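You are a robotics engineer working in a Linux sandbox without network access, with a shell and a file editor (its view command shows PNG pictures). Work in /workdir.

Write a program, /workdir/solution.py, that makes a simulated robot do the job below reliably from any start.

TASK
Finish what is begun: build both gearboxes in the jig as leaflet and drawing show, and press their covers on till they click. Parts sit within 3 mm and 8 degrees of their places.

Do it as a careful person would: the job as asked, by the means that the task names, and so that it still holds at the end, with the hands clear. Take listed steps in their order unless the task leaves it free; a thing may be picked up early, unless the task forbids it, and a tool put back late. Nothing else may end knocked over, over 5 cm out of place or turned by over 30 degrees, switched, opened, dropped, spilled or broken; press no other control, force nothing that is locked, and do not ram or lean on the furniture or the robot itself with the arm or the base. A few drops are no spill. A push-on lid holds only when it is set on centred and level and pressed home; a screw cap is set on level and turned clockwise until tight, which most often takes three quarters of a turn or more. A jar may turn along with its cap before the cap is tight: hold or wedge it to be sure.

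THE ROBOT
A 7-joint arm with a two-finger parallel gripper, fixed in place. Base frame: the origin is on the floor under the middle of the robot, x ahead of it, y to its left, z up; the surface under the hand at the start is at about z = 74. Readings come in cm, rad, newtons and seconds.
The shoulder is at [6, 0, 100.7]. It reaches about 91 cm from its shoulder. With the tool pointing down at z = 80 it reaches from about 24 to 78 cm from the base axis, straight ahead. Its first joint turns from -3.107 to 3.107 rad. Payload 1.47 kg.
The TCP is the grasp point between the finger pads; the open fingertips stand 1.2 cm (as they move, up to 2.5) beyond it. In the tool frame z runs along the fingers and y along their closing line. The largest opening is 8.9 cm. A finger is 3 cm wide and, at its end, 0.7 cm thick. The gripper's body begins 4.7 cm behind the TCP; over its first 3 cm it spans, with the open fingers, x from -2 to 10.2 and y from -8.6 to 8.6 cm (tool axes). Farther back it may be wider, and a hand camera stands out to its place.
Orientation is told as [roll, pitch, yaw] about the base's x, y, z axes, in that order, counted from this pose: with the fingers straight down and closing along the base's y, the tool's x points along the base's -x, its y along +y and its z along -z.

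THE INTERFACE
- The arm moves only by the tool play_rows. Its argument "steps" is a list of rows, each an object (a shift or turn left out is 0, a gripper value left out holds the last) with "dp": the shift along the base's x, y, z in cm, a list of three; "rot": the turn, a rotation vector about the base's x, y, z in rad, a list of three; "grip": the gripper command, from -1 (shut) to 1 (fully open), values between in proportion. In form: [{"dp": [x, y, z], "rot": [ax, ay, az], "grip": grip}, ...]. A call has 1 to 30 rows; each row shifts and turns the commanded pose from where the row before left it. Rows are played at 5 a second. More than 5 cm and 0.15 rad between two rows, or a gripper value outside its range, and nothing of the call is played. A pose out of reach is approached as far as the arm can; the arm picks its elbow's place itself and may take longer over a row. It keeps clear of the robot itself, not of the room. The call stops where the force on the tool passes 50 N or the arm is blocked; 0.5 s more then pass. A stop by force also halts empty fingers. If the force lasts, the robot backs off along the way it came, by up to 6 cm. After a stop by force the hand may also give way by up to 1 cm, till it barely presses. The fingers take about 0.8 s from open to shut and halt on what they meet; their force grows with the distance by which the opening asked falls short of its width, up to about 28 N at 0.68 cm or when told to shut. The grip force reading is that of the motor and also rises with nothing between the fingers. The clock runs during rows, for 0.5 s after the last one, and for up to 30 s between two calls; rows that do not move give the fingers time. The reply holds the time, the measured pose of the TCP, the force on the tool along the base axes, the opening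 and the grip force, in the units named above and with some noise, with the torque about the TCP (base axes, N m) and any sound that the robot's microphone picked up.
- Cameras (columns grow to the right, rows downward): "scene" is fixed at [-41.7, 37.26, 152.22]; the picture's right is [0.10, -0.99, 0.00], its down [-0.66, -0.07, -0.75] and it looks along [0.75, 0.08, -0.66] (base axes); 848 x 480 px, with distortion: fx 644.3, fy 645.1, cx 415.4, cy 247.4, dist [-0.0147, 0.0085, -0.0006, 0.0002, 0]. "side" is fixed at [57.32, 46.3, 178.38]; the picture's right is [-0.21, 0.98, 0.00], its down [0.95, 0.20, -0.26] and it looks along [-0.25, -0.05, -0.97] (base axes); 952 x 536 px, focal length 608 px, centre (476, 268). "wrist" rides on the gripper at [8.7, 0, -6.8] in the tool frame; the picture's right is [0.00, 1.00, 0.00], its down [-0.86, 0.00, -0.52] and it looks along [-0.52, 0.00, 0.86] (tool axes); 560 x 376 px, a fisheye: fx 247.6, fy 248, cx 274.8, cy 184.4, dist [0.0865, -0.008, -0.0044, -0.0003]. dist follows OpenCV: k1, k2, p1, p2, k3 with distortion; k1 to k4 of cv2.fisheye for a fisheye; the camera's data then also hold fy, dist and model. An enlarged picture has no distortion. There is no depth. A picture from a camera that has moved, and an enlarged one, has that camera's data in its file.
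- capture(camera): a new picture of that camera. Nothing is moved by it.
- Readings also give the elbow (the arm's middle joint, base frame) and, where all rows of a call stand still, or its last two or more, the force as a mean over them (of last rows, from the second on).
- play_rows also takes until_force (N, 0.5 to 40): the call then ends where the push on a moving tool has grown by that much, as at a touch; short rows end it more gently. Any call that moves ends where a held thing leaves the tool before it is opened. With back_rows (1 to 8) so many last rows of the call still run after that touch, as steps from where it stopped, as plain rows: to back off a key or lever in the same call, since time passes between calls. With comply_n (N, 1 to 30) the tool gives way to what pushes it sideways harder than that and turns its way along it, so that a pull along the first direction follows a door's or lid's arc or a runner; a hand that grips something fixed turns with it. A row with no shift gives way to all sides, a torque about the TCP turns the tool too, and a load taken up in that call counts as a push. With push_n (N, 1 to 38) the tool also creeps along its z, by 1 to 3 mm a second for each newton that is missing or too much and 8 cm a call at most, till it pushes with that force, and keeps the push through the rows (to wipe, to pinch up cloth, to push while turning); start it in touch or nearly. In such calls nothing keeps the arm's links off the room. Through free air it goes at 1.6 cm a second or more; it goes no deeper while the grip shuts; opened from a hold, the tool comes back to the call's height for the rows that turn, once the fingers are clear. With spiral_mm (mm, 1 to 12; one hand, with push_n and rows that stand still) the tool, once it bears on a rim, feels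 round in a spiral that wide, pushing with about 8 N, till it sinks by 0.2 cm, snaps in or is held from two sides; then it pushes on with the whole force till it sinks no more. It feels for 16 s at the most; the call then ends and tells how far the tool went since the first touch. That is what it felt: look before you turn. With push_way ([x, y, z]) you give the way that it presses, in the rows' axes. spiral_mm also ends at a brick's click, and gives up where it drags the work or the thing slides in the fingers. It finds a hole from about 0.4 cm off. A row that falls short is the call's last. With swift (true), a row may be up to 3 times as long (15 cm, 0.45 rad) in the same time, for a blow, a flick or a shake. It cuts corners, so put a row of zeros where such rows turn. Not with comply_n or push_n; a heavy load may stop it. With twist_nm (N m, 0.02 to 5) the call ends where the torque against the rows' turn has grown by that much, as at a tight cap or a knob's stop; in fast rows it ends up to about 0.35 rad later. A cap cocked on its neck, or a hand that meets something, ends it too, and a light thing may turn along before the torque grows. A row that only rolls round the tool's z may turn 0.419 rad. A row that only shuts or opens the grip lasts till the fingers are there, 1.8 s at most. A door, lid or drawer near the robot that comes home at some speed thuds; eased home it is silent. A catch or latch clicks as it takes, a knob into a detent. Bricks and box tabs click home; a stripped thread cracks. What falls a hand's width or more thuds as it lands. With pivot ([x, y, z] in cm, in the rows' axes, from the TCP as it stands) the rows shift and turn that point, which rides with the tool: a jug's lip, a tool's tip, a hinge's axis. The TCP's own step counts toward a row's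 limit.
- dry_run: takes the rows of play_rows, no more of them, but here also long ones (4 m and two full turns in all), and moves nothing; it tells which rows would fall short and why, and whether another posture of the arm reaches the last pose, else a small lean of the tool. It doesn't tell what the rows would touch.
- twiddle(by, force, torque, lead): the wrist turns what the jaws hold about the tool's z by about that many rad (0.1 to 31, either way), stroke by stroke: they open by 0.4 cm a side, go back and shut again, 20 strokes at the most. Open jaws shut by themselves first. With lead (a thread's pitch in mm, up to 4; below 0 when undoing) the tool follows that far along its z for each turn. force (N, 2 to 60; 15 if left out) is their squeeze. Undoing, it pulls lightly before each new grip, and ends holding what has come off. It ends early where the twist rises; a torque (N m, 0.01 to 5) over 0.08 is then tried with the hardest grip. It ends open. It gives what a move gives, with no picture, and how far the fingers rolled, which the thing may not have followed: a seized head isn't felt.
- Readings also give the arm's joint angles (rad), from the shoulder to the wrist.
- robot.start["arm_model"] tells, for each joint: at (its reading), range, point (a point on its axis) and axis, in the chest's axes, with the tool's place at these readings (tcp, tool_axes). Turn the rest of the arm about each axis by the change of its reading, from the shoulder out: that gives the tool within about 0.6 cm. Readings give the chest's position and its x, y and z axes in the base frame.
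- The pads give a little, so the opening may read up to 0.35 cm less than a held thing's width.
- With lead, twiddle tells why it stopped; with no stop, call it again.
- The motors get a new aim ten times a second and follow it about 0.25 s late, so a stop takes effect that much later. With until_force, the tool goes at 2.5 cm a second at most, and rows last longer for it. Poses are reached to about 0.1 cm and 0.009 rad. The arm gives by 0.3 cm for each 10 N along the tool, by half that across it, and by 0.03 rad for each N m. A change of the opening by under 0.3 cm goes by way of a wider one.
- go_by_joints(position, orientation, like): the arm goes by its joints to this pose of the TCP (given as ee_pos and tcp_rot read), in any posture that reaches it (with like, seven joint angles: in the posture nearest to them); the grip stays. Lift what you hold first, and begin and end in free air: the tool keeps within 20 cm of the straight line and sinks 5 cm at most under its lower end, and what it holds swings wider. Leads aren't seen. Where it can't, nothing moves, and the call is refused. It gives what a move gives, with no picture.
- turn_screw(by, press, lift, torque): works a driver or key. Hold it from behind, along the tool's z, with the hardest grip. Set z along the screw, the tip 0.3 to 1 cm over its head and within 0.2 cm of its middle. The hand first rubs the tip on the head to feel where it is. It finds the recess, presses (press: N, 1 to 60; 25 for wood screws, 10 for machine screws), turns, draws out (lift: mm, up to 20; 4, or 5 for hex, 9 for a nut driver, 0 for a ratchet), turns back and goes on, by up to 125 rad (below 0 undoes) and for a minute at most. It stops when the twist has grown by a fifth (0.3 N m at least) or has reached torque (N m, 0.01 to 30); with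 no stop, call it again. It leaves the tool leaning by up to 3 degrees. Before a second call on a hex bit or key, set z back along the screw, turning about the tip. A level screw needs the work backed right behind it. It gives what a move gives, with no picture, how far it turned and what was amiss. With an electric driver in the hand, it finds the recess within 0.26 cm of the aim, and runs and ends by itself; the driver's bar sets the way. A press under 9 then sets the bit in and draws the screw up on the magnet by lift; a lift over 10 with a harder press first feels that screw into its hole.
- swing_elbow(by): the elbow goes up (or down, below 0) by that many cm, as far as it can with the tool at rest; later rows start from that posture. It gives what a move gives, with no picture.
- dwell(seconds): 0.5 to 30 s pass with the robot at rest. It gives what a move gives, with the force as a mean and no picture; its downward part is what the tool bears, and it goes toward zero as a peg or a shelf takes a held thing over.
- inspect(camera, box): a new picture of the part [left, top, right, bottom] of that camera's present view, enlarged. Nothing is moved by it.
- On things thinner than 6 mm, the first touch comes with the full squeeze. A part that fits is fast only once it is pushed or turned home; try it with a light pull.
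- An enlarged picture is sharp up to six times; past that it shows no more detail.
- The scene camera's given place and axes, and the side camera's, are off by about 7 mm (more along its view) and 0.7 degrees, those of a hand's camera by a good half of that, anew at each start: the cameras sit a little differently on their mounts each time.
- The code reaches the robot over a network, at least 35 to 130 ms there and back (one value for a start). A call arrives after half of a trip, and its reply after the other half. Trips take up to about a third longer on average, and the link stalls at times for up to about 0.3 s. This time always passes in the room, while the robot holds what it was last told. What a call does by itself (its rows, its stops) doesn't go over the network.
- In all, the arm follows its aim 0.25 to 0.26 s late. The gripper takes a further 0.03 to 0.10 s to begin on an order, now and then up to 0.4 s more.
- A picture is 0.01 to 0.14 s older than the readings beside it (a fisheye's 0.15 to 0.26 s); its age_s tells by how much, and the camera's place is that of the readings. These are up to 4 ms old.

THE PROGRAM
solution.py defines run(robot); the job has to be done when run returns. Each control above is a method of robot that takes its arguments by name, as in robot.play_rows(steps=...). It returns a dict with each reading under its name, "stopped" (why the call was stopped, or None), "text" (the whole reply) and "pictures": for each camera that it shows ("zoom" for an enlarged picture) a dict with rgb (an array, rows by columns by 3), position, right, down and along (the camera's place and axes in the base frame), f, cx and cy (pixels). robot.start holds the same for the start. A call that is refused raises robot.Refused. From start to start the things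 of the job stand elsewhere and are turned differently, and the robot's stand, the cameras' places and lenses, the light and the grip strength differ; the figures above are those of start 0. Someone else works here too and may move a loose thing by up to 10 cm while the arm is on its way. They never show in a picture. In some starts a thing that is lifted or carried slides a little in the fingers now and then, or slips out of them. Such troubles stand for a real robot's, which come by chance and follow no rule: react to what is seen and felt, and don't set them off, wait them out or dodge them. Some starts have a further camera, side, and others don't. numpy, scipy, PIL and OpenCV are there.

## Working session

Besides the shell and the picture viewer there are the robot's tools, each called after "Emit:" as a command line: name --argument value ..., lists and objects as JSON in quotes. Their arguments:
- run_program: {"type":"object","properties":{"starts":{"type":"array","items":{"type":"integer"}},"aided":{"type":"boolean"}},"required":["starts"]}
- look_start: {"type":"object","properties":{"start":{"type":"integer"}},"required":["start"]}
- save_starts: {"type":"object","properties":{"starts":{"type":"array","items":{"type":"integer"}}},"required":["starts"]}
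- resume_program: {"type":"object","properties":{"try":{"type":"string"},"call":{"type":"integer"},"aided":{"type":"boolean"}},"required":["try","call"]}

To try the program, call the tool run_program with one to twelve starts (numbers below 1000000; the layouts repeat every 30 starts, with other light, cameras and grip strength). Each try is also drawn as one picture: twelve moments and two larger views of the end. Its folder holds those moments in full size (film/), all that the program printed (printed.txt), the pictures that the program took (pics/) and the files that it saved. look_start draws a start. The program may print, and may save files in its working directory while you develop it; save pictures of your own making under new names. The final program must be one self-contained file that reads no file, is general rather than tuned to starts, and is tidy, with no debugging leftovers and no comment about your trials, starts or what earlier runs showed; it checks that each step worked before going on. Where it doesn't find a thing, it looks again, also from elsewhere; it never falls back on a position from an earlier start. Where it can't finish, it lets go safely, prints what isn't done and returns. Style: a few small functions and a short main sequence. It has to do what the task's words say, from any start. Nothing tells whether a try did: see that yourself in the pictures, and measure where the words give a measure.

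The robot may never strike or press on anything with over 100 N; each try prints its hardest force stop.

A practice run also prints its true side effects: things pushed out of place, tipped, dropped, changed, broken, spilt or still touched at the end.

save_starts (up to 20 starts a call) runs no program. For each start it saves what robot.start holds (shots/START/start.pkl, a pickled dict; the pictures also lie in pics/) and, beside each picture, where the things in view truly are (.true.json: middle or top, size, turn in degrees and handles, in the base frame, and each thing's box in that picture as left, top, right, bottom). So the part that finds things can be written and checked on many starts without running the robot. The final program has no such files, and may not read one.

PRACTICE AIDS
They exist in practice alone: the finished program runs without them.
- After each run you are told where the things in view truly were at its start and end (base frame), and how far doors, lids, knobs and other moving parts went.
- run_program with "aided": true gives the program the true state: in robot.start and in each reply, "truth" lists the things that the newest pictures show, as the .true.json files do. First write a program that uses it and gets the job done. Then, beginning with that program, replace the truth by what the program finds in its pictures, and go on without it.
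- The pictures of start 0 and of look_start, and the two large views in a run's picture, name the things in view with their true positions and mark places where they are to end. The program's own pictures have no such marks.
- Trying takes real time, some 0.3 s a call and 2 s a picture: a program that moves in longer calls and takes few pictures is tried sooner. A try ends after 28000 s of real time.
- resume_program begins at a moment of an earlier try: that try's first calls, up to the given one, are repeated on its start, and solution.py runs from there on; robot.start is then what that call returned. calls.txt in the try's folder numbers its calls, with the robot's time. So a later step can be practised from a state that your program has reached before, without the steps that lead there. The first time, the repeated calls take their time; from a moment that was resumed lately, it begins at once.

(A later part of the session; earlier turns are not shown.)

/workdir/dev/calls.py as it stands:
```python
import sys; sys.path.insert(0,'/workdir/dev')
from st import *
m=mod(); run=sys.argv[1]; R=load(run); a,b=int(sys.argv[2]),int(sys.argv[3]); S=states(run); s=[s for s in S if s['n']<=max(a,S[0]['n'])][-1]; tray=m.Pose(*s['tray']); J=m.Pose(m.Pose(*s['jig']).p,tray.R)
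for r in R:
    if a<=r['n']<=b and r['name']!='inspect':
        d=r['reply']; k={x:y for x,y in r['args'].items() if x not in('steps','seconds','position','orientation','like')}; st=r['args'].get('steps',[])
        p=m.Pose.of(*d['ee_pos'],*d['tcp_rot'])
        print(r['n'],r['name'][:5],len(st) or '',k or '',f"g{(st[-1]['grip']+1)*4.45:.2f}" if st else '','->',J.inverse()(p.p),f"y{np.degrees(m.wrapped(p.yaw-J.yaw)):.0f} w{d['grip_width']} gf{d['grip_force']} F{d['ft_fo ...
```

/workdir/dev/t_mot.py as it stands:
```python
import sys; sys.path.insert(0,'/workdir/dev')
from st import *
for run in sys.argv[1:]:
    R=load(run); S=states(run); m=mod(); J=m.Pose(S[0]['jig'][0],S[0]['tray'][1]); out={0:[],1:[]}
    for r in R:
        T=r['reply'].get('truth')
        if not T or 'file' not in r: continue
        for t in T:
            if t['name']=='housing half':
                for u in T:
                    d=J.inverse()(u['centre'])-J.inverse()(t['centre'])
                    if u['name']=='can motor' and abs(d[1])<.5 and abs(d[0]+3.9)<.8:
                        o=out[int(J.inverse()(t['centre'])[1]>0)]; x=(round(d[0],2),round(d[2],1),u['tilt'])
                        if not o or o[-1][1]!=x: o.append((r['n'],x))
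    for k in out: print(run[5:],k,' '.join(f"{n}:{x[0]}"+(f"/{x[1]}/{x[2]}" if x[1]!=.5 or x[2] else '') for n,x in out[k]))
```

Emit:
run_program --starts '[56,65,59,60]' --aided true

```text
start 56: the program ran to its end; ended at 1570 s after 941 calls; force stops 0; side effects: none; picture: runs/029_start56/film.png
truly, at the start (base frame, cm): housing half middle [50.1, 30.2, 75.4], turned -45.0 degrees; can motor middle [46.8, 21.4, 74.8], turned -39.0 degrees; crown wheel middle [33.0, 52.7, 75.6], turned -45.0 degrees; stop pawl middle [36.1, 49.6, 75.5], turned -45.0 degrees; step wheel middle [39.3, 46.4, 75.6], turned -45.0 degrees; cam wheel middle [42.4, 43.3, 75.6], turned -45.0 degrees; slide rack middle [40.5, 27.0, 74.3], turned -13.0 degrees; housing half middle [47.0, 27.1, 75.4], turned -45.0 degrees; can motor middle [28.9, 28.0, 74.8], turned 96.0 degrees; crown wheel middle [29.5, 49.1, 75.6], turned -45.0 degrees; stop pawl middle [32.6, 46.0, 75.5], turned -45.0 degrees; step wheel middle [35.7, 42.9, 75.6], turned -45.0 degrees; cam wheel middle [38.8, 39.8, 75.6], turned -45.0 degrees; slide rack middle [72.8, 12.8, 74.3], turned -134.0 degrees; housing cover middle [40.7, 15.0, 74.5], turned -11.0 degrees; housing cover middle [60.5, 28.7, 74.5], turned 127.0 degrees
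truly, at the end (base frame, cm): housing half middle [50.1, 30.4, 75.4], turned -45.0 degrees; can motor middle [47.4, 33.1, 75.9], turned -46.0 degrees; crown wheel middle [45.7, 28.4, 75.8], turned -45.0 degrees; stop pawl middle [50.3, 30.1, 75.7], turned -45.0 degrees; step wheel middle [46.5, 27.8, 75.8], turned -45.0 degrees; cam wheel middle [51.0, 29.4, 75.8], turned -45.0 degrees; slide rack middle [53.2, 27.1, 75.4], turned -45.0 degrees; housing half middle [46.9, 27.3, 75.4], turned -45.0 degrees; can motor middle [44.3, 29.9, 75.9], turned -46.0 degrees; crown wheel middle [48.9, 31.6, 75.8], turned -45.0 degrees; stop pawl middle [47.1, 27.0, 75.7], turned -45.0 degrees; step wheel middle [49.6, 30.9, 75.8], turned -45.0 degrees; cam wheel middle [47.9, 26.3, 75.8], turned -45.0 degrees; slide rack middle [50.1, 24.1, 75.4], turned -45.0 degrees; housing cover middle [46.9, 27.3, 76.5], turned -45.0 degrees; housing cover middle [50.1, 30.4, 76.5], turned -45.0 degrees
Both gearboxes are built, and their covers have clicked on.

start 65: the program ran to its end; ended at 1100 s after 713 calls; force stops 0; side effects: none; picture: runs/029_start65/film.png
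truly, at the start (base frame, cm): housing half middle [46.6, 26.6, 75.4], turned -45.0 degrees; can motor middle [18.8, 50.4, 74.8], turned -120.0 degrees; crown wheel middle [29.5, 49.1, 75.6], turned -45.0 degrees; stop pawl middle [32.6, 46.0, 75.5], turned -45.0 degrees; step wheel middle [35.7, 42.9, 75.6], turned -45.0 degrees; cam wheel middle [38.8, 39.8, 75.6], turned -45.0 degrees; slide rack middle [55.9, 15.4, 74.3], turned -173.0 degrees; housing half middle [43.4, 23.5, 75.4], turned -45.0 degrees; can motor middle [29.4, 27.7, 74.8], turned 47.0 degrees; crown wheel middle [26.0, 45.6, 75.6], turned -45.0 degrees; stop pawl middle [29.1, 42.5, 75.5], turned -45.0 degrees; step wheel middle [32.2, 39.4, 75.6], turned -45.0 degrees; cam wheel middle [35.3, 36.3, 75.6], turned -45.0 degrees; slide rack middle [47.2, 6.4, 74.3], turned 31.0 degrees; housing cover middle [32.9, 21.3, 74.5], turned -145.0 degrees; housing cover middle [36.9, 10.7, 74.5], turned -65.0 degrees
truly, at the end (base frame, cm): housing half middle [46.7, 26.6, 75.4], turned -45.0 degrees; can motor middle [41.0, 26.2, 75.9], turned -45.0 degrees; crown wheel middle [42.5, 24.7, 75.8], turned -46.0 degrees; stop pawl middle [46.9, 26.4, 75.7], turned -44.0 degrees; step wheel middle [43.2, 24.0, 75.8], turned -45.0 degrees; cam wheel middle [44.5, 22.6, 75.8], turned -45.0 degrees; slide rack middle [49.7, 23.6, 75.4], turned -45.0 degrees; housing half middle [43.7, 23.5, 75.4], turned -45.0 degrees; can motor middle [44.1, 29.3, 75.9], turned -45.0 degrees; crown wheel middle [45.5, 27.8, 75.8], turned -46.0 degrees; stop pawl middle [43.9, 23.3, 75.7], turned -45.0 degrees; step wheel middle [46.2, 27.1, 75.8], turned -44.0 degrees; cam wheel middle [47.6, 25.7, 75.8], turned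 -45.0 degrees; slide rack middle [46.7, 20.5, 75.4], turned -45.0 degrees; housing cover middle [43.7, 23.5, 76.5], turned -45.0 degrees; housing cover middle [46.7, 26.6, 76.5], turned -45.0 degrees
Both gearboxes are built, and their covers have clicked on.

start 59: the program ran to its end; ended at 1171 s after 783 calls; force stops 0; side effects: none; picture: runs/029_start59/film.png
truly, at the start (base frame, cm): housing half middle [50.1, 37.2, 75.4], turned -45.0 degrees; can motor middle [46.2, 53.9, 74.8], turned -104.0 degrees; crown wheel middle [33.0, 59.7, 75.6], turned -45.0 degrees; stop pawl middle [36.1, 56.6, 75.5], turned -45.0 degrees; step wheel middle [39.3, 53.5, 75.6], turned -45.0 degrees; cam wheel middle [42.4, 50.4, 75.6], turned -45.0 degrees; slide rack middle [35.0, 28.5, 74.3], turned 13.0 degrees; housing half middle [47.0, 34.1, 75.4], turned -45.0 degrees; can motor middle [56.2, 39.0, 74.8], turned -124.0 degrees; crown wheel middle [29.5, 56.2, 75.6], turned -45.0 degrees; stop pawl middle [32.6, 53.1, 75.5], turned -45.0 degrees; step wheel middle [35.7, 50.0, 75.6], turned -45.0 degrees; cam wheel middle [38.8, 46.9, 75.6], turned -45.0 degrees; slide rack middle [73.1, 19.9, 74.3], turned -116.0 degrees; housing cover middle [53.6, 21.6, 74.5], turned 71.0 degrees; housing cover middle [66.0, 28.6, 74.5], turned 88.0 degrees
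truly, at the end (base frame, cm): housing half middle [50.3, 37.2, 75.4], turned -45.0 degrees; can motor middle [47.6, 39.9, 75.9], turned -45.0 degrees; crown wheel middle [45.9, 35.4, 75.8], turned -45.0 degrees; stop pawl middle [47.3, 34.0, 75.7], turned -45.0 degrees; slide rack middle [53.4, 34.1, 75.4], turned -45.0 degrees; housing half middle [47.1, 34.2, 75.4], turned -45.0 degrees; can motor middle [44.3, 36.9, 75.9], turned -45.0 degrees; stop pawl middle [50.5, 37.0, 75.7], turned -45.0 degrees; slide rack middle [50.0, 31.0, 75.4], turned -45.0 degrees; housing cover middle [50.3, 37.2, 76.5], turned -45.0 degrees; housing cover middle [47.1, 34.2, 76.5], turned -45.0 degrees; gearbox drawing middle [85.5, 36.4, 87.3], turned -47.0 degrees; gearbox leaflet middle [51.8, 71.1, 87.3], turned -48.0 degrees
Both gearboxes are built, and their covers have clicked on.

start 60: the program ran to its end; ended at 1169 s after 782 calls; force stops 0; side effects: none; picture: runs/029_start60/film.png
truly, at the start (base frame, cm): housing half middle [36.0, 37.2, 75.4], turned -45.0 degrees; can motor middle [13.8, 33.8, 74.8], turned 77.0 degrees; crown wheel middle [18.9, 59.7, 75.6], turned -45.0 degrees; stop pawl middle [22.0, 56.6, 75.5], turned -45.0 degrees; step wheel middle [25.1, 53.5, 75.6], turned -45.0 degrees; cam wheel middle [28.2, 50.4, 75.6], turned -45.0 degrees; slide rack middle [20.3, 36.7, 74.3], turned -49.0 degrees; housing half middle [32.8, 34.1, 75.4], turned -45.0 degrees; can motor middle [39.3, 17.6, 74.8], turned -145.0 degrees; crown wheel middle [15.4, 56.2, 75.6], turned -45.0 degrees; stop pawl middle [18.5, 53.1, 75.5], turned -45.0 degrees; step wheel middle [21.6, 50.0, 75.6], turned -45.0 degrees; cam wheel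 middle [24.7, 46.9, 75.6], turned -45.0 degrees; slide rack middle [37.4, 44.1, 74.3], turned -121.0 degrees; housing cover middle [26.6, 26.8, 74.5], turned -8.0 degrees; housing cover middle [44.6, 6.4, 74.5], turned -58.0 degrees
truly, at the end (base frame, cm): housing half middle [36.1, 37.2, 75.4], turned -45.0 degrees; can motor middle [33.5, 39.9, 75.9], turned -45.0 degrees; crown wheel middle [34.9, 38.4, 75.8], turned -45.0 degrees; stop pawl middle [33.2, 33.9, 75.7], turned -46.0 degrees; step wheel middle [32.5, 34.6, 75.8], turned -45.0 degrees; cam wheel middle [37.0, 36.4, 75.8], turned -45.0 degrees; slide rack middle [36.0, 31.1, 75.4], turned -45.0 degrees; housing half middle [33.0, 34.1, 75.4], turned -45.0 degrees; can motor middle [30.4, 36.8, 75.9], turned -45.0 degrees; crown wheel middle [31.8, 35.3, 75.8], turned -46.0 degrees; stop pawl middle [36.3, 37.1, 75.7], turned -44.0 degrees; step wheel middle [35.6, 37.8, 75.8], turned -45.0 degrees; cam wheel middle [33.9, 33.2, 75.8], turned -44.0 degrees; slide rack middle [39.2, 34.2, 75.4], turned -44.0 degrees; housing cover middle [36.1, 37.2, 76.5], turned -45.0 degrees; housing cover middle [33.0, 34.1, 76.5], turned -45.0 degrees
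Both gearboxes are built, and their covers have clicked on.
```

```bash
cd /workdir; ls; ls runs | tail; python3 dev/brief.py runs/029_* | tail -120; grep "SLID\|SLIDE FAILED" runs/029_*/log.txt
```

```text
dev
pics
runs
shots
solution.py
src
src_bak_0100
src_bak_0300
src_bak_0500
src_old
start0
v
026_start64
026_start65
027_start56
027_start63
027_start65
028_start65
029_start56
029_start59
029_start60
029_start65
== 029_start56 [941 1570s] end 319 Both gearboxes are built, and their covers have clicked on.
    moto1 117:NONE 117:sweep 130:stage 133:touch 133:SETTLE 135:PICK FAILED 144:ERR0.4 144:stage 157:touch 168:stage | crow1 296:NONE 296:sweep 300:sweep 325:stage | rack1 689:NONE 689:sweep 693:sweep | cove1 868:ERR0.4 907:touch
== 029_start59 [783 1171s] end 168 Both gearboxes are built, and their covers have clicked on.
    moto0 73:stage | cove1 749:touch 755:touch 769:touch
== 029_start60 [782 1169s] end 174 Both gearboxes are built, and their covers have clicked on.
    rack0 469:stage | cove1 749:touch 754:touch 768:touch
== 029_start65 [713 1100s] end 160 Both gearboxes are built, and their covers have clicked on.
    
runs/029_start56/log.txt:[813 1363s]   SLID 0 0.15 h0.54 rac(0.00,-0.07,z1.4,0d) => h0.54 rac(0.00,-0.07,z1.4,0d)
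runs/029_start56/log.txt:[826 1379s]   SLID 0 0.15 h0.54 rac(0.00,-0.07,z1.4,0d) => h0.54 rac(0.00,-0.07,z1.4,0d)
runs/029_start56/log.txt:[924 1548s]   SLID 1 0.15 h0.04 rac(0.22,0.00,z1.4,0d) cov(0.00,0.00,z2.5,0d) => h0.04 rac(0.22,0.00,z1.4,0d)
runs/029_start56/log.txt:[937 1563s]   SLID 1 0.15 h0.04 rac(0.22,0.00,z1.4,0d) cov(0.00,0.00,z2.5,0d) => h0.04 rac(0.22,0.00,z1.4,0d)
runs/029_start59/log.txt:[642 968s]   SLID 0 0.15 h0.29 rac(0.22,0.00,z1.4,0d) cov(0.07,0.07,z2.6,0d) => h0.22 rac(0.14,0.07,z1.4,0d)
runs/029_start59/log.txt:[655 983s]   SLID 0 0.15 h0.29 rac(0.07,0.00,z1.4,0d) cov(0.00,0.00,z2.5,0d) => h0.29 rac(0.07,0.00,z1.4,0d)
runs/029_start59/log.txt:[766 1150s]   SLID 1 0.15 h0.22 rac(0.07,-0.14,z1.4,0d) cov(0.00,0.00,z2.5,0d) => h0.08 rac(0.07,-0.14,z1.4,0d)
runs/029_start59/log.txt:[779 1165s]   SLID 1 0.15 h0.15 rac(0.07,-0.14,z1.4,0d) cov(0.00,0.00,z2.5,0d) => h0.15 rac(0.00,-0.21,z1.4,0d)
runs/029_start60/log.txt:[648 991s]   SLID 0 0.15 h0.23 rac(0.07,-0.00,z1.4,0d) cov(-0.07,0.07,z2.6,0d) => h0.23 rac(0.00,0.07,z1.4,1d)
runs/029_start60/log.txt:[661 1006s]   SLID 0 0.15 h0.23 rac(0.00,0.07,z1.4,1d) cov(0.00,0.00,z2.5,0d) => h0.23 rac(0.00,0.07,z1.4,1d)
runs/029_start60/log.txt:[765 1148s]   SLID 1 0.15 h0.23 rac(0.07,-0.00,z1.4,0d) cov(0.00,0.00,z2.5,0d) => h0.23 rac(0.00,-0.07,z1.4,0d)
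runs/029_start60/log.txt:[778 1163s]   SLID 1 0.15 h0.23 rac(0.00,-0.07,z1.4,0d) cov(0.00,0.00,z2.5,0d) => h0.23 rac(-0.07,-0.00,z1.4,0d)
runs/029_start65/log.txt:[617 966s]   SLID 0 0.15 h0.20 rac(0.07,-0.14,z1.4,0d) => h0.20 rac(0.07,-0.14,z1.4,0d)
runs/029_start65/log.txt:[630 982s]   SLID 0 0.15 h0.20 rac(0.07,-0.14,z1.4,0d) => h0.20 rac(0.07,-0.14,z1.4,0d)
runs/029_start65/log.txt:[696 1077s]   SLID 1 0.15 h0.20 rac(-0.07,0.00,z1.4,0d) cov(0.00,0.00,z2.5,0d) => h0.20 rac(-0.07,0.00,z1.4,0d)
runs/029_start65/log.txt:[709 1093s]   SLID 1 0.15 h0.20 rac(-0.07,0.00,z1.4,0d) cov(0.00,0.00,z2.5,0d) => h0.20 rac(-0.07,0.00,z1.4,0d)
```

```bash
cd /workdir; cat src/60_job.py
```

```text
# ---------------------------------------------------------------- the job

def holds(hand, move):
    return max(0.1, 0 if move.rough else move.width - 0.35) < hand.width < move.width + 0.3


def withdraw(hand, opening):
    """Opens, and draws the fingers straight out."""
    hand.open_to(opening)
    hand.go(hand.aim.backed(1.5), step=0.6)


def put_down(hand):
    """Lowers what the hand holds straight down, till it touches."""
    hand.feel_to(hand.aim.at_height(TABLE_Z + 2.7), 4)


def pick(bench, move, height):
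    """Grips the part; gives the tool's pose for letting it go, or None if the fingers didn't close on it."""
    hand, grasp = bench.hand, tool_at(move.pick, move.width)
    hand.opening = move.width + APPROACH_GAP
    if bench.travel(grasp.backed(2.2), height) and hand.go(grasp.backed(2.2)) and hand.settle(grasp, (0.1, 0.06, 0.05)):
        miss = (grasp.inverse() @ hand.pose).p
        hand.open_to(0.0 if move.rough else max(0.0, move.width - SQUEEZE), rows=5)
        if holds(hand, move):
            return tool_at(move.release, move.width) @ Pose.of(x=miss[0])
    withdraw(hand, move.width + APPROACH_GAP)
    return None


def lower(hand, release, height=0):
    """Comes straight down to this height over the release pose; tells whether nothing was in the way."""
    return (hand.settle(release.shifted(0.8 * UP), (0.04, 0.04, 0.06))
            and hand.feel_to(release.shifted(height * UP), 5, step=0.15))


def lay_motor(hand, release, ahead):
    """Lowers the motor behind its seat, and pushes it up to the walls in front of it."""
    if any(lower(hand, release.shifted(start * ahead)) for start in (-0.16, -0.3)):
        hand.go(release.shifted(0.35 * ahead), step=0.1, until_force=4)


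def lay_cover(hand, release, ahead):
    """Lowers the cover ahead of its seat till its rib is past the motor's top, draws it back, and sets it down."""
    last = release.shifted(-0.05 * ahead)
    for start in (0.12, 0.27, -0.05):
        if lower(hand, release.shifted(start * ahead), 0.35) and hand.go(last.shifted(0.35 * UP)):
            if hand.feel_to(last, 5, step=0.15):
                return


def lay_in(hand, kind, move, release):
    """Brings the held part down to its seat."""
    if kind is MOTOR:
        lay_motor(hand, release, move.goal.R[:, 0])
    elif kind is COVER:
        lay_cover(hand, release, move.goal.R[:, 0])
    elif hand.settle(release, (0.025, 0.03, 0.05)) and kind.on_axle and move.width == kind.width:
        hand.open_to(move.width + RELEASE_GAP)
        hand.open_to(move.width - 0.2)    # shutting once more centres an axle that has come down on a wall


def carry(bench, part, move, to_seat):
    """Makes the move, and notes where to look for the part next."""
    hand, height = bench.hand, CRUISE_Z + (0 if to_seat else part.kind.shape.radius / 2)
    release = pick(bench, move, height)
    if release is None:
        return
    arrived = (hand.go(hand.aim.shifted(1.2 * UP), step=0.5, until_force=15) and bench.travel(release, height)
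               and hand.go(release.shifted(1.2 * UP)))
    if holds(hand, move) and arrived:
        if to_seat:
            lay_in(hand, part.kind, move, release)
        else:
            lower(hand, release)
        part.pose = move.goal
    elif holds(hand, move):
        put_down(hand)
        part.pose, part.lost = hand.pose, True
    withdraw(hand, move.width + RELEASE_GAP)


def fingertips_on(bench, frame):
    """The tool's pose with its fingertips at the frame, the handier way round."""
    tools = [(frame @ flip).backed(tip_depth(bench.hand.opening)) for flip in (Pose(), FLIP)]
    return min(tools, key=lambda tool: abs(wrist_yaw(tool) - bench.hand.yaw) + 9 * (not in_reach(tool)))


def top_of(bench, kind, n):
    """Where the fingertips, set for it, come to rest over a seated part: on the motor, or else on the walls."""
    x, z, bench.hand.opening = {MOTOR: (0, 0.6, 0.4), RACK: (0.8, 0, 0.4)}.get(kind, (1, 0, 1.55))
    return bench.housings[n] @ Pose.of(kind.seat[0] + x, 0, JIG_TOP + z)


def feels_down(bench, kind, n):
    """Whether the fingertips come down as far as they do over a seated part."""
    hand, tool = bench.hand, fingertips_on(bench, top_of(bench, kind, n))
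    if bench.travel(tool) and hand.feel_to(tool.shifted(0.3 * UP), 5):
        hand.go(tool.shifted(-0.15 * UP), step=0.15)
    height = hand.pose.p[2] - tool.p[2]
    hand.go(tool.shifted(2 * UP))
    return height < 0.09


def rub_in(bench, part, n):
    """Rubs a part that has caught on an edge toward its seat: a rack sideways, all else lengthways."""
    hand, top = bench.hand, top_of(bench, part.kind, n)
    lying = bench.seat(part.kind, n).inverse() @ part.pose
    if part.kind is RACK:
        stroke, ways = (0, 0.5 if lying.R[2, 1] < -0.7 else -0.5), (1, -1)
    elif part.kind is MOTOR:
        stroke, ways = (np.copysign(0.5, lying.p[0] + 0.07), 0), (1, -1)
    else:
        stroke, ways = (np.copysign(0.5, lying.p[0]), 0), (1, -1, 1)
    path = [fingertips_on(bench, top @ Pose.of(*np.multiply(stroke, way), 0.08)) for way in ways]
    if bench.travel(path[0]) and hand.settle(path[0].shifted(0.6 * UP), 0.05):
        hand.go(*path, step=0.1)
    hand.go(hand.aim.shifted(1.5 * UP))


def slide_rack_in(bench, n, beyond):
    """Pushes the rack's end with the side of the shut fingers, to this far beyond its seat or till they meet the jig.

    Tells whether the rack went in.
    """
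    hand, seat = bench.hand, bench.seat(RACK, n)
    hand.opening, out = 0.1, seat.R[:, 0]
    end = fingertips_on(bench, seat @ Pose.of(RACK.shape.corners[:, 0].max() + FINGER_WIDTH / 2 - beyond, 0.35, -0.2))
    for run_up in (2.2, 3.7):
        start = end.shifted(run_up * out)
        if bench.travel(start) and hand.go(start.shifted(1.2 * UP)) and hand.feel_to(start, 4):
            hand.go(end, step=0.25, until_force=4)
            short = (hand.pose.p - end.p) @ out
            hand.go(hand.aim.shifted(0.6 * out))
            if short < 0.3:
                return True
    return False


def press_home(bench, cover, n, heard):
    """Presses on the cover with the fingertips; tells whether it has clicked and lies at its height."""
    hand, seat = bench.hand, bench.seat(COVER, n)
    hand.opening = 0.8
    for x, force in ((-0.5, 12), (-3.5, 20), (3.5, 20), (-0.5, 30)):
        top = fingertips_on(bench, seat @ Pose.of(x, 0, 0.5))
        bench.travel(top, top.p[2] + 1.5)
        hand.go(top.shifted(0.9 * UP))
        hand.feel_to(top.shifted(-1.5 * UP), force, step=0.12)
        gap = hand.pose.p[2] - top.p[2]
        hand.go(top.shifted(1.5 * UP))
        if abs(gap) < 0.15 and any("snap" in sound or "click" in sound for sound in hand.sounds[heard:]):
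            return True
        if abs(gap) > 0.25:
            break
    cover.pose, cover.lost = seat.shifted(gap * UP), gap < -0.25
    return False


def is_within(part, seat, shifts, turn):
    """Whether the part is within these shifts of its seat and within this turn; a motor's roll is left to the touch."""
    miss = (seat.inverse() @ part.pose).minus(Pose())
    angle = np.arccos(min(1, part.pose.R[:, 0] @ seat.R[:, 0])) if part.kind is MOTOR else np.linalg.norm(miss[3:])
    return not part.lost and (np.abs(miss[:3]) < shifts).all() and angle < turn


def is_over_seat(bench, part, n):
    return is_within(part, bench.seat(part.kind, n), (1.3, 0.5, 0.7), 0.6)


def sits(bench, part, n):
    """Whether the part has been felt and seen in its seat; otherwise it is found where it lies."""
    placed = is_over_seat(bench, part, n)
    down = placed and feels_down(bench, part.kind, n)
    part.askew = placed and not down and part.kind is RACK
    bench.find(part)
    return down and is_within(part, bench.seat(part.kind, n), (0.35, 0.35, 0.5), 0.45)


def bring(bench, part, n, attempt):
    """Carries the part to its seat, or, if it lies awkwardly or has to come out again, to a better place."""
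    move = None if is_over_seat(bench, part, n) else seating_move(bench, part, bench.seat(part.kind, n))
    aside = None if move else staging_move(bench, part, attempt)
    if move or aside:
        carry(bench, part, move or aside, to_seat=bool(move))


def install(bench, part, n):
    """Brings the part to its seat in housing n, and makes sure that it sits there."""
    kind, mends = part.kind, 0
    for attempt in range(ATTEMPTS):
        if sits(bench, part, n):
            return
        if is_over_seat(bench, part, n) and mends < 4:
            mends += 1
            move = squaring_move(bench, part, bench.seat(kind, n)) if kind.round else None
            if move:
                carry(bench, part, move, to_seat=True)
            else:
                rub_in(bench, part, n)
        else:
            mends = 0
            bring(bench, part, n, attempt)
    raise Trouble(f"a {kind.name} couldn't be brought to its seat")


def recheck(bench, n):
    """Slides the rack of housing n in if it stands out, feels over all that is inside, and mends what has come up."""
    if bench.seat(RACK, n).inverse()(bench.part(RACK, n).pose.p)[0] > 0.1:
        slide_rack_in(bench, n, 0)
    for kind in sorted(LEAFLET_ORDER[:-1], key=lambda kind: -kind.seat[0]):
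        if not feels_down(bench, kind, n):
            install(bench, bench.part(kind, n), n)
    bench.housings[n], _ = bench.find_housing(bench.housings[n])


def close(bench, cover, n):
    """Lays the cover on housing n and presses it home; a cover that doesn't click is taken off, and put on anew."""
    heard, checked = len(bench.hand.sounds), False
    for attempt in range(ATTEMPTS):
        if is_over_seat(bench, cover, n):
            checked = False
            slide_rack_in(bench, n, 0.15)    # a cover jolts the rack out as it comes into line
            if press_home(bench, cover, n, heard):
                if slide_rack_in(bench, n, 0.15):
                    return
                raise Trouble("a rack stands out from under its cover, and doesn't slide in")
        if not is_over_seat(bench, cover, n):
            if not checked:
                recheck(bench, n)
            checked = True
            bench.find(cover)
        bring(bench, cover, n, attempt)
    raise Trouble("a cover didn't click on")


def clear_away(hand):
    """Sets down what the hand may still hold, and lifts the hand clear of the work."""
    hand.take_stock()
    if hand.reading["grip_force"] > 5:
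        put_down(hand)
        withdraw(hand, hand.width + RELEASE_GAP)
    hand.go(hand.aim.at_height(max(hand.aim.p[2], TABLE_Z + 18)))


def run(robot):
    hand = Hand(robot)
    hand.opening = 3.0
    steps = [(kind, n) for kind in LEAFLET_ORDER for n in range(len(POCKETS))]
    try:
        bench = Bench(hand)
        while steps:
            kind, n = steps[0]
            (close if kind is COVER else install)(bench, bench.part(kind, n), n)
            steps.pop(0)
        print("Both gearboxes are built, and their covers have clicked on.")
    except (Trouble, robot.Refused) as trouble:
        print(f"Stopped, as {trouble}. Not done:", ", ".join(f"{kind.name} {n + 1}" for kind, n in steps))
    clear_away(hand)
```

```bash
cd /workdir; cat dev/hooks.py; sed -n '/^\[1[0-9][0-9] /p' runs/029_start56/log.txt | head -80
```

```text
import time as _time
np.set_printoptions(precision=2, suppress=True, linewidth=200)
_NAME = {'motor': 'can motor', 'rack': 'slide rack', 'cover': 'housing cover'}
_R = [None]
def L(*a): _R[0].log(*a)
def _truth(name, p):
    T = [t for t in getattr(_R[0], 'lastpic', {}).get('truth', []) if t['name'] == _NAME.get(name, name)] if 'lastpic' in _R[0].__dict__ else []
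    return min(T, key=lambda t: np.linalg.norm(np.array(t['centre']) - p)) if T else None
def _wrap(owner, name, after=None, before=None):
    f = owner[name] if isinstance(owner, dict) else getattr(owner, name)
    def g(*a, **k):
        if before: before(*a, **k)
        t = _time.process_time(); r = f(*a, **k)
        if after: after(r, _time.process_time() - t, *a, **k)
        return r
    owner.__setitem__(name, g) if isinstance(owner, dict) else setattr(owner, name, g)
def _pp(b, p): return f"{b.jig.inverse()(p.p)} y{np.degrees(wrapped(p.yaw - b.jig.yaw)):.0f}"
def _state(b):
    import pickle
    P = lambda p: (p.p, p.R)
    d = dict(slots=getattr(b, 'slots', None), fix=P(b.hand.fix), tray=P(b.tray), jig=P(b.jig), housings=[P(h) for h in getattr(b, 'housings', [])], parts=[(p.kind.name, P(p.pose), p.lost) for p in b.parts], colour=b.table_colour, n=_R[0].n)
    return d
def _dump(kind, b, **k):
    import pickle
    with open('states.pkl', 'ab') as f: pickle.dump(dict(kind=kind, **_state(b), **k), f)
def _a_meas(r, t, b, sights, part, guess, least):
    if r is None: L('  measure', part.kind.name, 'NONE', f'{t:.0f}s'); return
    tr = _truth(part.kind.name, r.p)
    L('  measure', part.kind.name, _pp(b, r), f'tilt {np.degrees(tilt(part.kind, r)):.0f} like {likeness(sights, part.kind.shape, r):.2f} {t:.0f}s',
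      *([f"err {np.linalg.norm(r.p - tr['centre']):.1f} z{tr['centre'][2] - 74:.1f} t{tr['tilt']}"] if tr else []))
def _b_exam(b, part, guess):
    _R[0].tag = 'examine ' + part.kind.name; _dump('examine', b, part=b.parts.index(part), guess=(guess.p, guess.R))
    if part.lost: L('  EXAMINE lost', part.kind.name, _pp(b, guess))
def _a_house(r, t, b, views, guesses):
    tr = _truth('housing half', guesses[0].p)
    if r is None: L('  HOUSING none'); return
    L('  housing', _pp(b, r), f'{np.degrees(wrapped(r.yaw - b.tray.yaw)):.1f}', *([f"err {((r.p - tr['centre']) @ r.R)[:2]}"] if tr else []))
def _b_sweep(b, xs, y): _R[0].tag = 'sweep'; L('SWEEP' if b.parts else 'sweep', np.round(list(xs)), round(y))
def _a_list(r, t, b, sights):
    import pickle
    pickle.dump((b.ground, b.on_table), open('ground.pkl', 'wb')) if False else np.savez_compressed('ground.npz', ground=b.ground, on_table=b.on_table)
    L('parts', f'{t:.0f}s', ' | '.join(f"{p.kind.name[:4]} {'LOST' if p.lost else np.round(b.jig.inverse()(p.pose.p)[:2], 1)}" for p in b.parts))
def _att(p): return np.degrees(Rotation.from_matrix(p.R).as_euler('xyz')).round()
def _b_carry(b, part, move, to_seat):
    _R[0].tag = 'carry'; _dump('carry', b, part=b.parts.index(part))
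    if not to_seat: L('STAGE', part.kind.name, 'ROUGH' * move.rough, f'w {move.width:.2f} pick', _pp(b, move.pick), _att(move.pick)[:2], 'release', _pp(b, move.release), _att(move.release)[:2], f'tilt {np.degrees(tilt(part.kind, move.goal)):.0f}')
def _a_carry(r, t, b, part, move, to_seat):
    if part.pose is not move.goal: L('  DROPPED', part.kind.name, _pp(b, part.pose))
def _a_pick(r, t, b, move, height):
    if r is None: L('  PICK FAILED', b.hand.width, move.width)
def _a_within(r, t, part, seat, shifts, turn):
    m = part.pose.minus(seat)
    if np.linalg.norm(m[:3]) < 1.8 and np.size(shifts) > 1 and shifts[0] < 1: L('  near' if r else '  NOT NEAR', part.kind.name, m[:3] @ seat.R, np.degrees(m[3:] @ seat.R).round())
def _a_stage(r, t, b, part, chance):
    if r is None: L('NO MOVE', part.kind.name)
    if t > 10: L('  staging took', round(t))
_wrap(Bench, 'measure', _a_meas); _wrap(Bench, 'examine', before=_b_exam); _wrap(Bench, 'fit_housing', _a_house)
_wrap(Bench, 'sweep', before=_b_sweep); _wrap(Bench, 'list_parts', _a_list)
_wrap(Bench, 'find_housing', before=lambda b, p: (setattr(_R[0], 'tag', 'housing'), _dump('housing', b, pocket=(p.p, p.R))))
_wrap(Hand, 'unwind', lambda r, t, h: L('  unwind', h.reading['joint angles']))
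_wrap(Hand, 'settle', lambda r, t, h, g, *a: None if r else L('  SETTLE failed', h.pose.minus(g)))
_G = globals()
_wrap(_G, 'carry', _a_carry, _b_carry); _wrap(_G, 'pick', _a_pick); _wrap(_G, 'is_within', _a_within); _wrap(_G, 'staging_move', _a_stage)
_wrap(_G, 'install', before=lambda b, part, n: L('install', part.kind.name, n))
_wrap(_G, 'close', before=lambda b, part, n: L('install', part.kind.name, n))
_wrap(_G, 'press_home', lambda r, t, b, c, n, h: L('  pressed' if r else '  PRESS FAILED', b.hand.sounds[h:]))
_run = run
def run(robot):
    _R[0] = Recorder(robot); _R[0].tag = 'cal'
    try: _run(_R[0])
    finally: L('end', round(_time.process_time()))
_wrap(_G, 'rub_in', None, lambda b, part, n: (L('  RUB'), _dump('rub', b)))
_wrap(_G, 'feels_down', lambda r, t, b, k, n: L('  felt' if r else '  FELT HIGH', k.name, round(_R[0].before['ee_pos'][2] - 78.49, 2)))
_wrap(_G, 'squaring_move', lambda r, t, *a: L('  SQUARE', bool(r)))
_SEAT = {'can motor': -3.85, 'crown wheel': -1.73, 'step wheel': -.76, 'stop pawl': .23, 'cam wheel': 1.25, 'slide rack': 4.31, 'housing cover': 0}
def _offs(b, n, names):
    T = {}
    for cam in ('wrist', 'scene'):
        for t in b.hand.robot.capture(camera=cam).get('truth', []):
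            p = Pose(b.jig.p, b.tray.R).inverse()(t['centre'])
            if abs(p[0]) < 9 and abs(p[1] - (2.2, -2.2)[n]) < 1.2: T[t['name']] = (p, t)
    if 'housing half' not in T: return ''
    h, H = T['housing half']
    return f'h{h[0]:.2f} ' + ' '.join(f"{k.split()[k[:3] in ('can', 'sli', 'hou')][:3]}({T[k][0][0] - h[0] - _SEAT[k]:.2f},{T[k][0][1] - h[1]:.2f},z{T[k][0][2]:.1f},{(T[k][1].get('yaw', 0) - H.get('yaw', 0) + 90) % 180 - 90:.0f}d)" for k in names if k in T)
def _b_slide(b, n, beyond): _R[0].slide = _offs(b, n, ['slide rack', 'housing cover'])
_wrap(_G, 'slide_rack_in', lambda r, t, b, n, beyond: L('  SLID' if r else '  SLIDE FAILED', n, beyond, _R[0].slide, '=>', _offs(b, n, ['slide rack'])), _b_slide)
[108 190s]   measure motor [3.51 2.16 1.85] y180 tilt 0 like 0.53 1s err 0.2 z1.9 t0
[108 190s]   housing [-0.4   2.11  0.  ] y-180 0.3 err [-0.07  0.02]
[108 190s]   near motor [-0.03 -0.03 -0.  ] [ 0. -0. -0.]
[108 190s] install motor 1
[117 203s]   measure motor NONE 9s
[117 203s] SWEEP [19.] -10
[121 221s]   EXAMINE lost motor [-3.68  6.34  1.  ] y-175
[130 235s]   measure motor [-4.05  6.35  0.77] y-172 tilt 80 like 0.52 12s err 0.2 z0.8 t0
[130 235s] STAGE motor  w 3.30 pick [-3.98  6.28  0.1 ] y96 [0. 0.] release [ 0.84 10.08  0.15] y96 [0. 0.] tilt 0
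[133 265s]    # stopped in row 3: the force on the tool changed by as much as was asked; the commanded pose now lies on the row's line, as far along as the tool got  [] [46.75, 21.62, 78.25] 4.31
[133 265s]   SETTLE failed [ 0.1   0.14  1.71  0.   -0.   -0.  ]
[135 267s]   PICK FAILED 4.31 3.299999999999999
[135 267s]   DROPPED motor [-4.01  6.28  0.77] y-174
[144 276s]   measure motor [-4.06  6.57  0.61] y-172 tilt 68 like 0.36 12s err 0.4 z0.8 t0
[144 276s] STAGE motor  w 2.50 pick [-3.82  6.72  1.3 ] y97 [ 1. 45.] release [1.13 9.5  1.18] y97 [  0. -25.] tilt 2
[157 315s]    # stopped in row 7: the force on the tool changed by as much as was asked; the commanded pose now lies on the row's line, as far along as the tool got  [] [41.39, 23.53, 77.93] 2.57
[168 329s]   measure motor [ 0.77 10.41  0.97] y-174 tilt 71 like 0.47 10s err 0.2 z1.0 t57
[168 329s] STAGE motor  w 3.30 pick [0.9  9.57 0.49] y96 [  0. -15.] release [1.01 9.4  1.23] y96 [ 0. 45.] tilt 0
[187 378s]   unwind [0.887, 0.005, -0.298, 2.239, -0.003, 0.895, -1.763]
[196 390s]   measure motor [ 1.17 10.15  0.76] y-174 tilt 6 like 0.51 1s err 0.2 z0.8 t0
```

```bash
cd /workdir; tail -50 runs/029_start56/log.txt; ls runs/029_start56; python3 dev/t_mot.py runs/029_*
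```

```text
[634 1086s]   measure cam wheel [-1.69 -2.25  1.81] y-180 tilt 0 like 0.44 1s err 0.0 z1.8 t90
[634 1086s]   housing [-0.44 -2.3   0.  ] y-180 0.2 err [-0.1  -0.02]
[634 1086s]   near cam wheel [-0.   -0.05  0.01] [ 0. -0. -0.]
[634 1086s] install rack 0
[643 1100s]   measure rack [-28.57  -6.09   0.35] y91 tilt 2 like 0.75 1s err 0.1 z0.3 t0
[671 1145s]   felt rack -0.03
[680 1155s]   measure rack [-4.71  2.16  1.48] y-180 tilt 2 like 0.50 1s err 0.1 z1.4 t0
[680 1155s]   housing [-0.36  2.09  0.  ] y-180 0.1 err [-0.04 -0.03]
[680 1155s]   near rack [ 0.   -0.05  0.08] [2. 0. 0.]
[680 1155s] install rack 1
[689 1168s]   measure rack NONE 3s
[689 1168s] SWEEP [0.] -26
[693 1177s] SWEEP [-9 12 33 54] -7
[709 1197s]   EXAMINE lost rack [4.81 6.81 1.  ] y-151
[718 1218s]   measure rack [4.31 6.77 0.36] y-149 tilt 1 like 0.76 6s err 0.1 z0.3 t0
[735 1253s]   felt rack -0.03
[744 1263s]   measure rack [-4.85 -2.27  1.46] y-179 tilt 3 like 0.54 1s err 0.1 z1.4 t0
[744 1263s]   housing [-0.47 -2.29  0.  ] y-180 0.0 err [-0.06 -0.03]
[744 1263s]   near rack [ 0.02 -0.02  0.06] [2. 2. 0.]
[744 1263s] install cover 0
[748 1272s]   felt rack -0.05
[752 1278s]   felt cam wheel 0.02
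[756 1284s]   felt stop pawl 0.02
[760 1289s]   felt step wheel 0.04
[764 1295s]   felt crown wheel 0.04
[768 1300s]   felt motor 0.59
[777 1311s]   housing [-0.34  2.03  0.  ] y-180 0.2 err [ 0.01 -0.04]
[786 1322s]   measure cover [-4.33 15.07  0.32] y-146 tilt 1 like 0.87 1s err 0.2 z0.5 t0
[813 1363s]   SLID 0 0.15 h0.54 rac(0.00,-0.07,z1.4,0d) => h0.54 rac(0.00,-0.07,z1.4,0d)
[816 1370s]    # stopped in row 14: the force on the tool changed by as much as was asked; the commanded pose now lies on the row's line, as far along as the tool got  ['heard: snap'] [46.73, 27.5, 79.49] 0.78
[817 1371s]   pressed ['heard: snap']
[826 1379s]   SLID 0 0.15 h0.54 rac(0.00,-0.07,z1.4,0d) => h0.54 rac(0.00,-0.07,z1.4,0d)
[826 1379s] install cover 1
[830 1385s]   felt rack -0.05
[834 1391s]   felt cam wheel 0.04
[838 1396s]   felt stop pawl 0.02
[842 1402s]   felt step wheel 0.03
[846 1407s]   felt crown wheel 0.03
[850 1413s]   felt motor 0.58
[859 1422s]   housing [-0.4  -2.27  0.  ] y-180 0.0 err [-0.06  0.02]
[868 1436s]   measure cover [-8.53 -8.46  0.22] y-8 tilt 18 like 0.88 10s err 0.4 z0.5 t0
[875 1464s]    # stopped in row 7: the held thing left the tool; the commanded pose is now the measured one  [] [53.77, 21.33, 80.52] 2.05
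[877 1467s]   DROPPED cover [-8.56 -8.59  0.5 ] y-8
[886 1479s]   measure cover [-8.62 -8.66  0.24] y-7 tilt 19 like 0.90 9s err 0.3 z0.5 t0
[907 1529s]    # stopped in row 4: the force on the tool changed by as much as was asked; the commanded pose now lies on the row's line, as far along as the tool got  [] [49.92, 30.45, 79.28] 2.6
[924 1548s]   SLID 1 0.15 h0.04 rac(0.22,0.00,z1.4,0d) cov(0.00,0.00,z2.5,0d) => h0.04 rac(0.22,0.00,z1.4,0d)
[927 1554s]    # stopped in row 14: the force on the tool changed by as much as was asked; the commanded pose now lies on the row's line, as far along as the tool got  ['heard: snap'] [49.87, 30.41, 79.5] 0.81
[928 1555s]   pressed ['heard: snap']
[937 1563s]   SLID 1 0.15 h0.04 rac(0.22,0.00,z1.4,0d) cov(0.00,0.00,z2.5,0d) => h0.04 rac(0.22,0.00,z1.4,0d)
[941 1570s] end 319
calls.txt
film
film.png
ground.npz
log.txt
pics
printed.txt
rec.pkl
solution.py
states.pkl
029_start56 0 102:-3.82 805:-3.75 812:-3.68
029_start56 1 223:-3.82 853:-3.75 916:-3.82
029_start59 0 160:-3.89 765:-3.75 771:-3.89
029_start59 1 121:-3.75 358:-3.68 443:-3.75 647:-3.82
029_start60 0 139:-3.82 757:-3.75
029_start60 1 101:-3.75 607:-3.82 640:-3.75
029_start65 0 95:-3.89 178:-3.82 609:-3.89 616:-3.82
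029_start65 1 135:-3.68 533:-3.75 657:-3.82 688:-3.75
```

```bash
cd /workdir; python3 dev/calls.py runs/029_start56 898 941 | cut -c1-220; cat runs/029_start56/printed.txt | tail -5
```

```text
898 play_ 4  g2.10 -> [0.01 2.22 5.62] y-180 w2.6 gf16.2 F[-1.1, -0.4, -0.1] 
899 play_ 4  g2.10 -> [-0.05  2.23  5.66] y-180 w2.6 gf16.2 F[0.3, 0.4, -0.4] 
900 play_ 4  g2.10 -> [0.06 2.32 5.63] y-180 w2.6 gf16.1 F[0.0, 0.1, 0.5] 
901 play_ 4  g2.10 -> [0.05 2.33 5.63] y-180 w2.6 gf16.4 F[1.3, 0.7, 0.1] 
902 play_ 4  g2.10 -> [-0.06  2.24  5.65] y-180 w2.6 gf16.2 F[0.4, -0.3, -1.0] 
903 play_ 4  g2.10 -> [-0.04  2.26  5.6 ] y-180 w2.6 gf16.3 F[0.2, -0.3, -0.3] 
904 play_ 4  g2.10 -> [0.03 2.25 5.64] y-180 w2.6 gf16.4 F[0.2, 0.0, -0.5] 
905 play_ 4 {'until_force': 5} g2.10 -> [0.06 2.27 5.3 ] y-180 w2.6 gf16.6 F[-1.5, -0.4, 1.8] 
906 play_ 2  g2.10 -> [-0.03  2.32  5.28] y-180 w2.6 gf16.4 F[0.7, 0.1, 3.5] 
907 play_ 4 {'until_force': 5} g2.10 -> [-0.05  2.37  5.28] y-180 w2.6 gf16.4 F[0.4, -0.6, 2.1] stopped in row 4: the force on the tool changed by
908 play_ 3 {'until_force': 5} g2.10 -> [0.3  2.25 5.8 ] y-180 w2.6 gf16.6 F[0.1, -0.7, 0.7] 
909 play_ 4  g2.10 -> [0.3  2.22 5.62] y-180 w2.6 gf16.5 F[-0.3, 0.1, 0.2] 
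910 play_ 4  g2.10 -> [0.19 2.27 5.68] y-180 w2.6 gf16.5 F[0.3, -0.4, -0.1] 
911 play_ 4 {'until_force': 5} g2.10 -> [0.18 2.31 5.17] y-180 w2.6 gf17.3 F[-1.0, 0.3, 0.1] 
912 play_ 2  g2.10 -> [-0.11  2.34  5.17] y-180 w2.6 gf16.5 F[0.8, 0.5, 0.3] 
913 play_ 4 {'until_force': 5} g2.10 -> [-0.13  2.41  5.01] y-180 w2.6 gf16.2 F[-1.2, -1.1, 3.1] 
914 play_ 3  g3.20 -> [-0.16  2.31  4.8 ] y-180 w3.23 gf0.1 F[0.1, -0.5, -1.2] 
915 play_ 4  g3.20 -> [-0.16  2.31  6.24] y-180 w3.23 gf0.1 F[0.3, 0.7, 0.4] 
Both gearboxes are built, and their covers have clicked on.
  File "/workdir/dev/calls.py", line 7, in <module>
    p=m.Pose.of(*d['ee_pos'],*d['tcp_rot'])
                 ~^^^^^^^^^^
KeyError: 'ee_pos'
```

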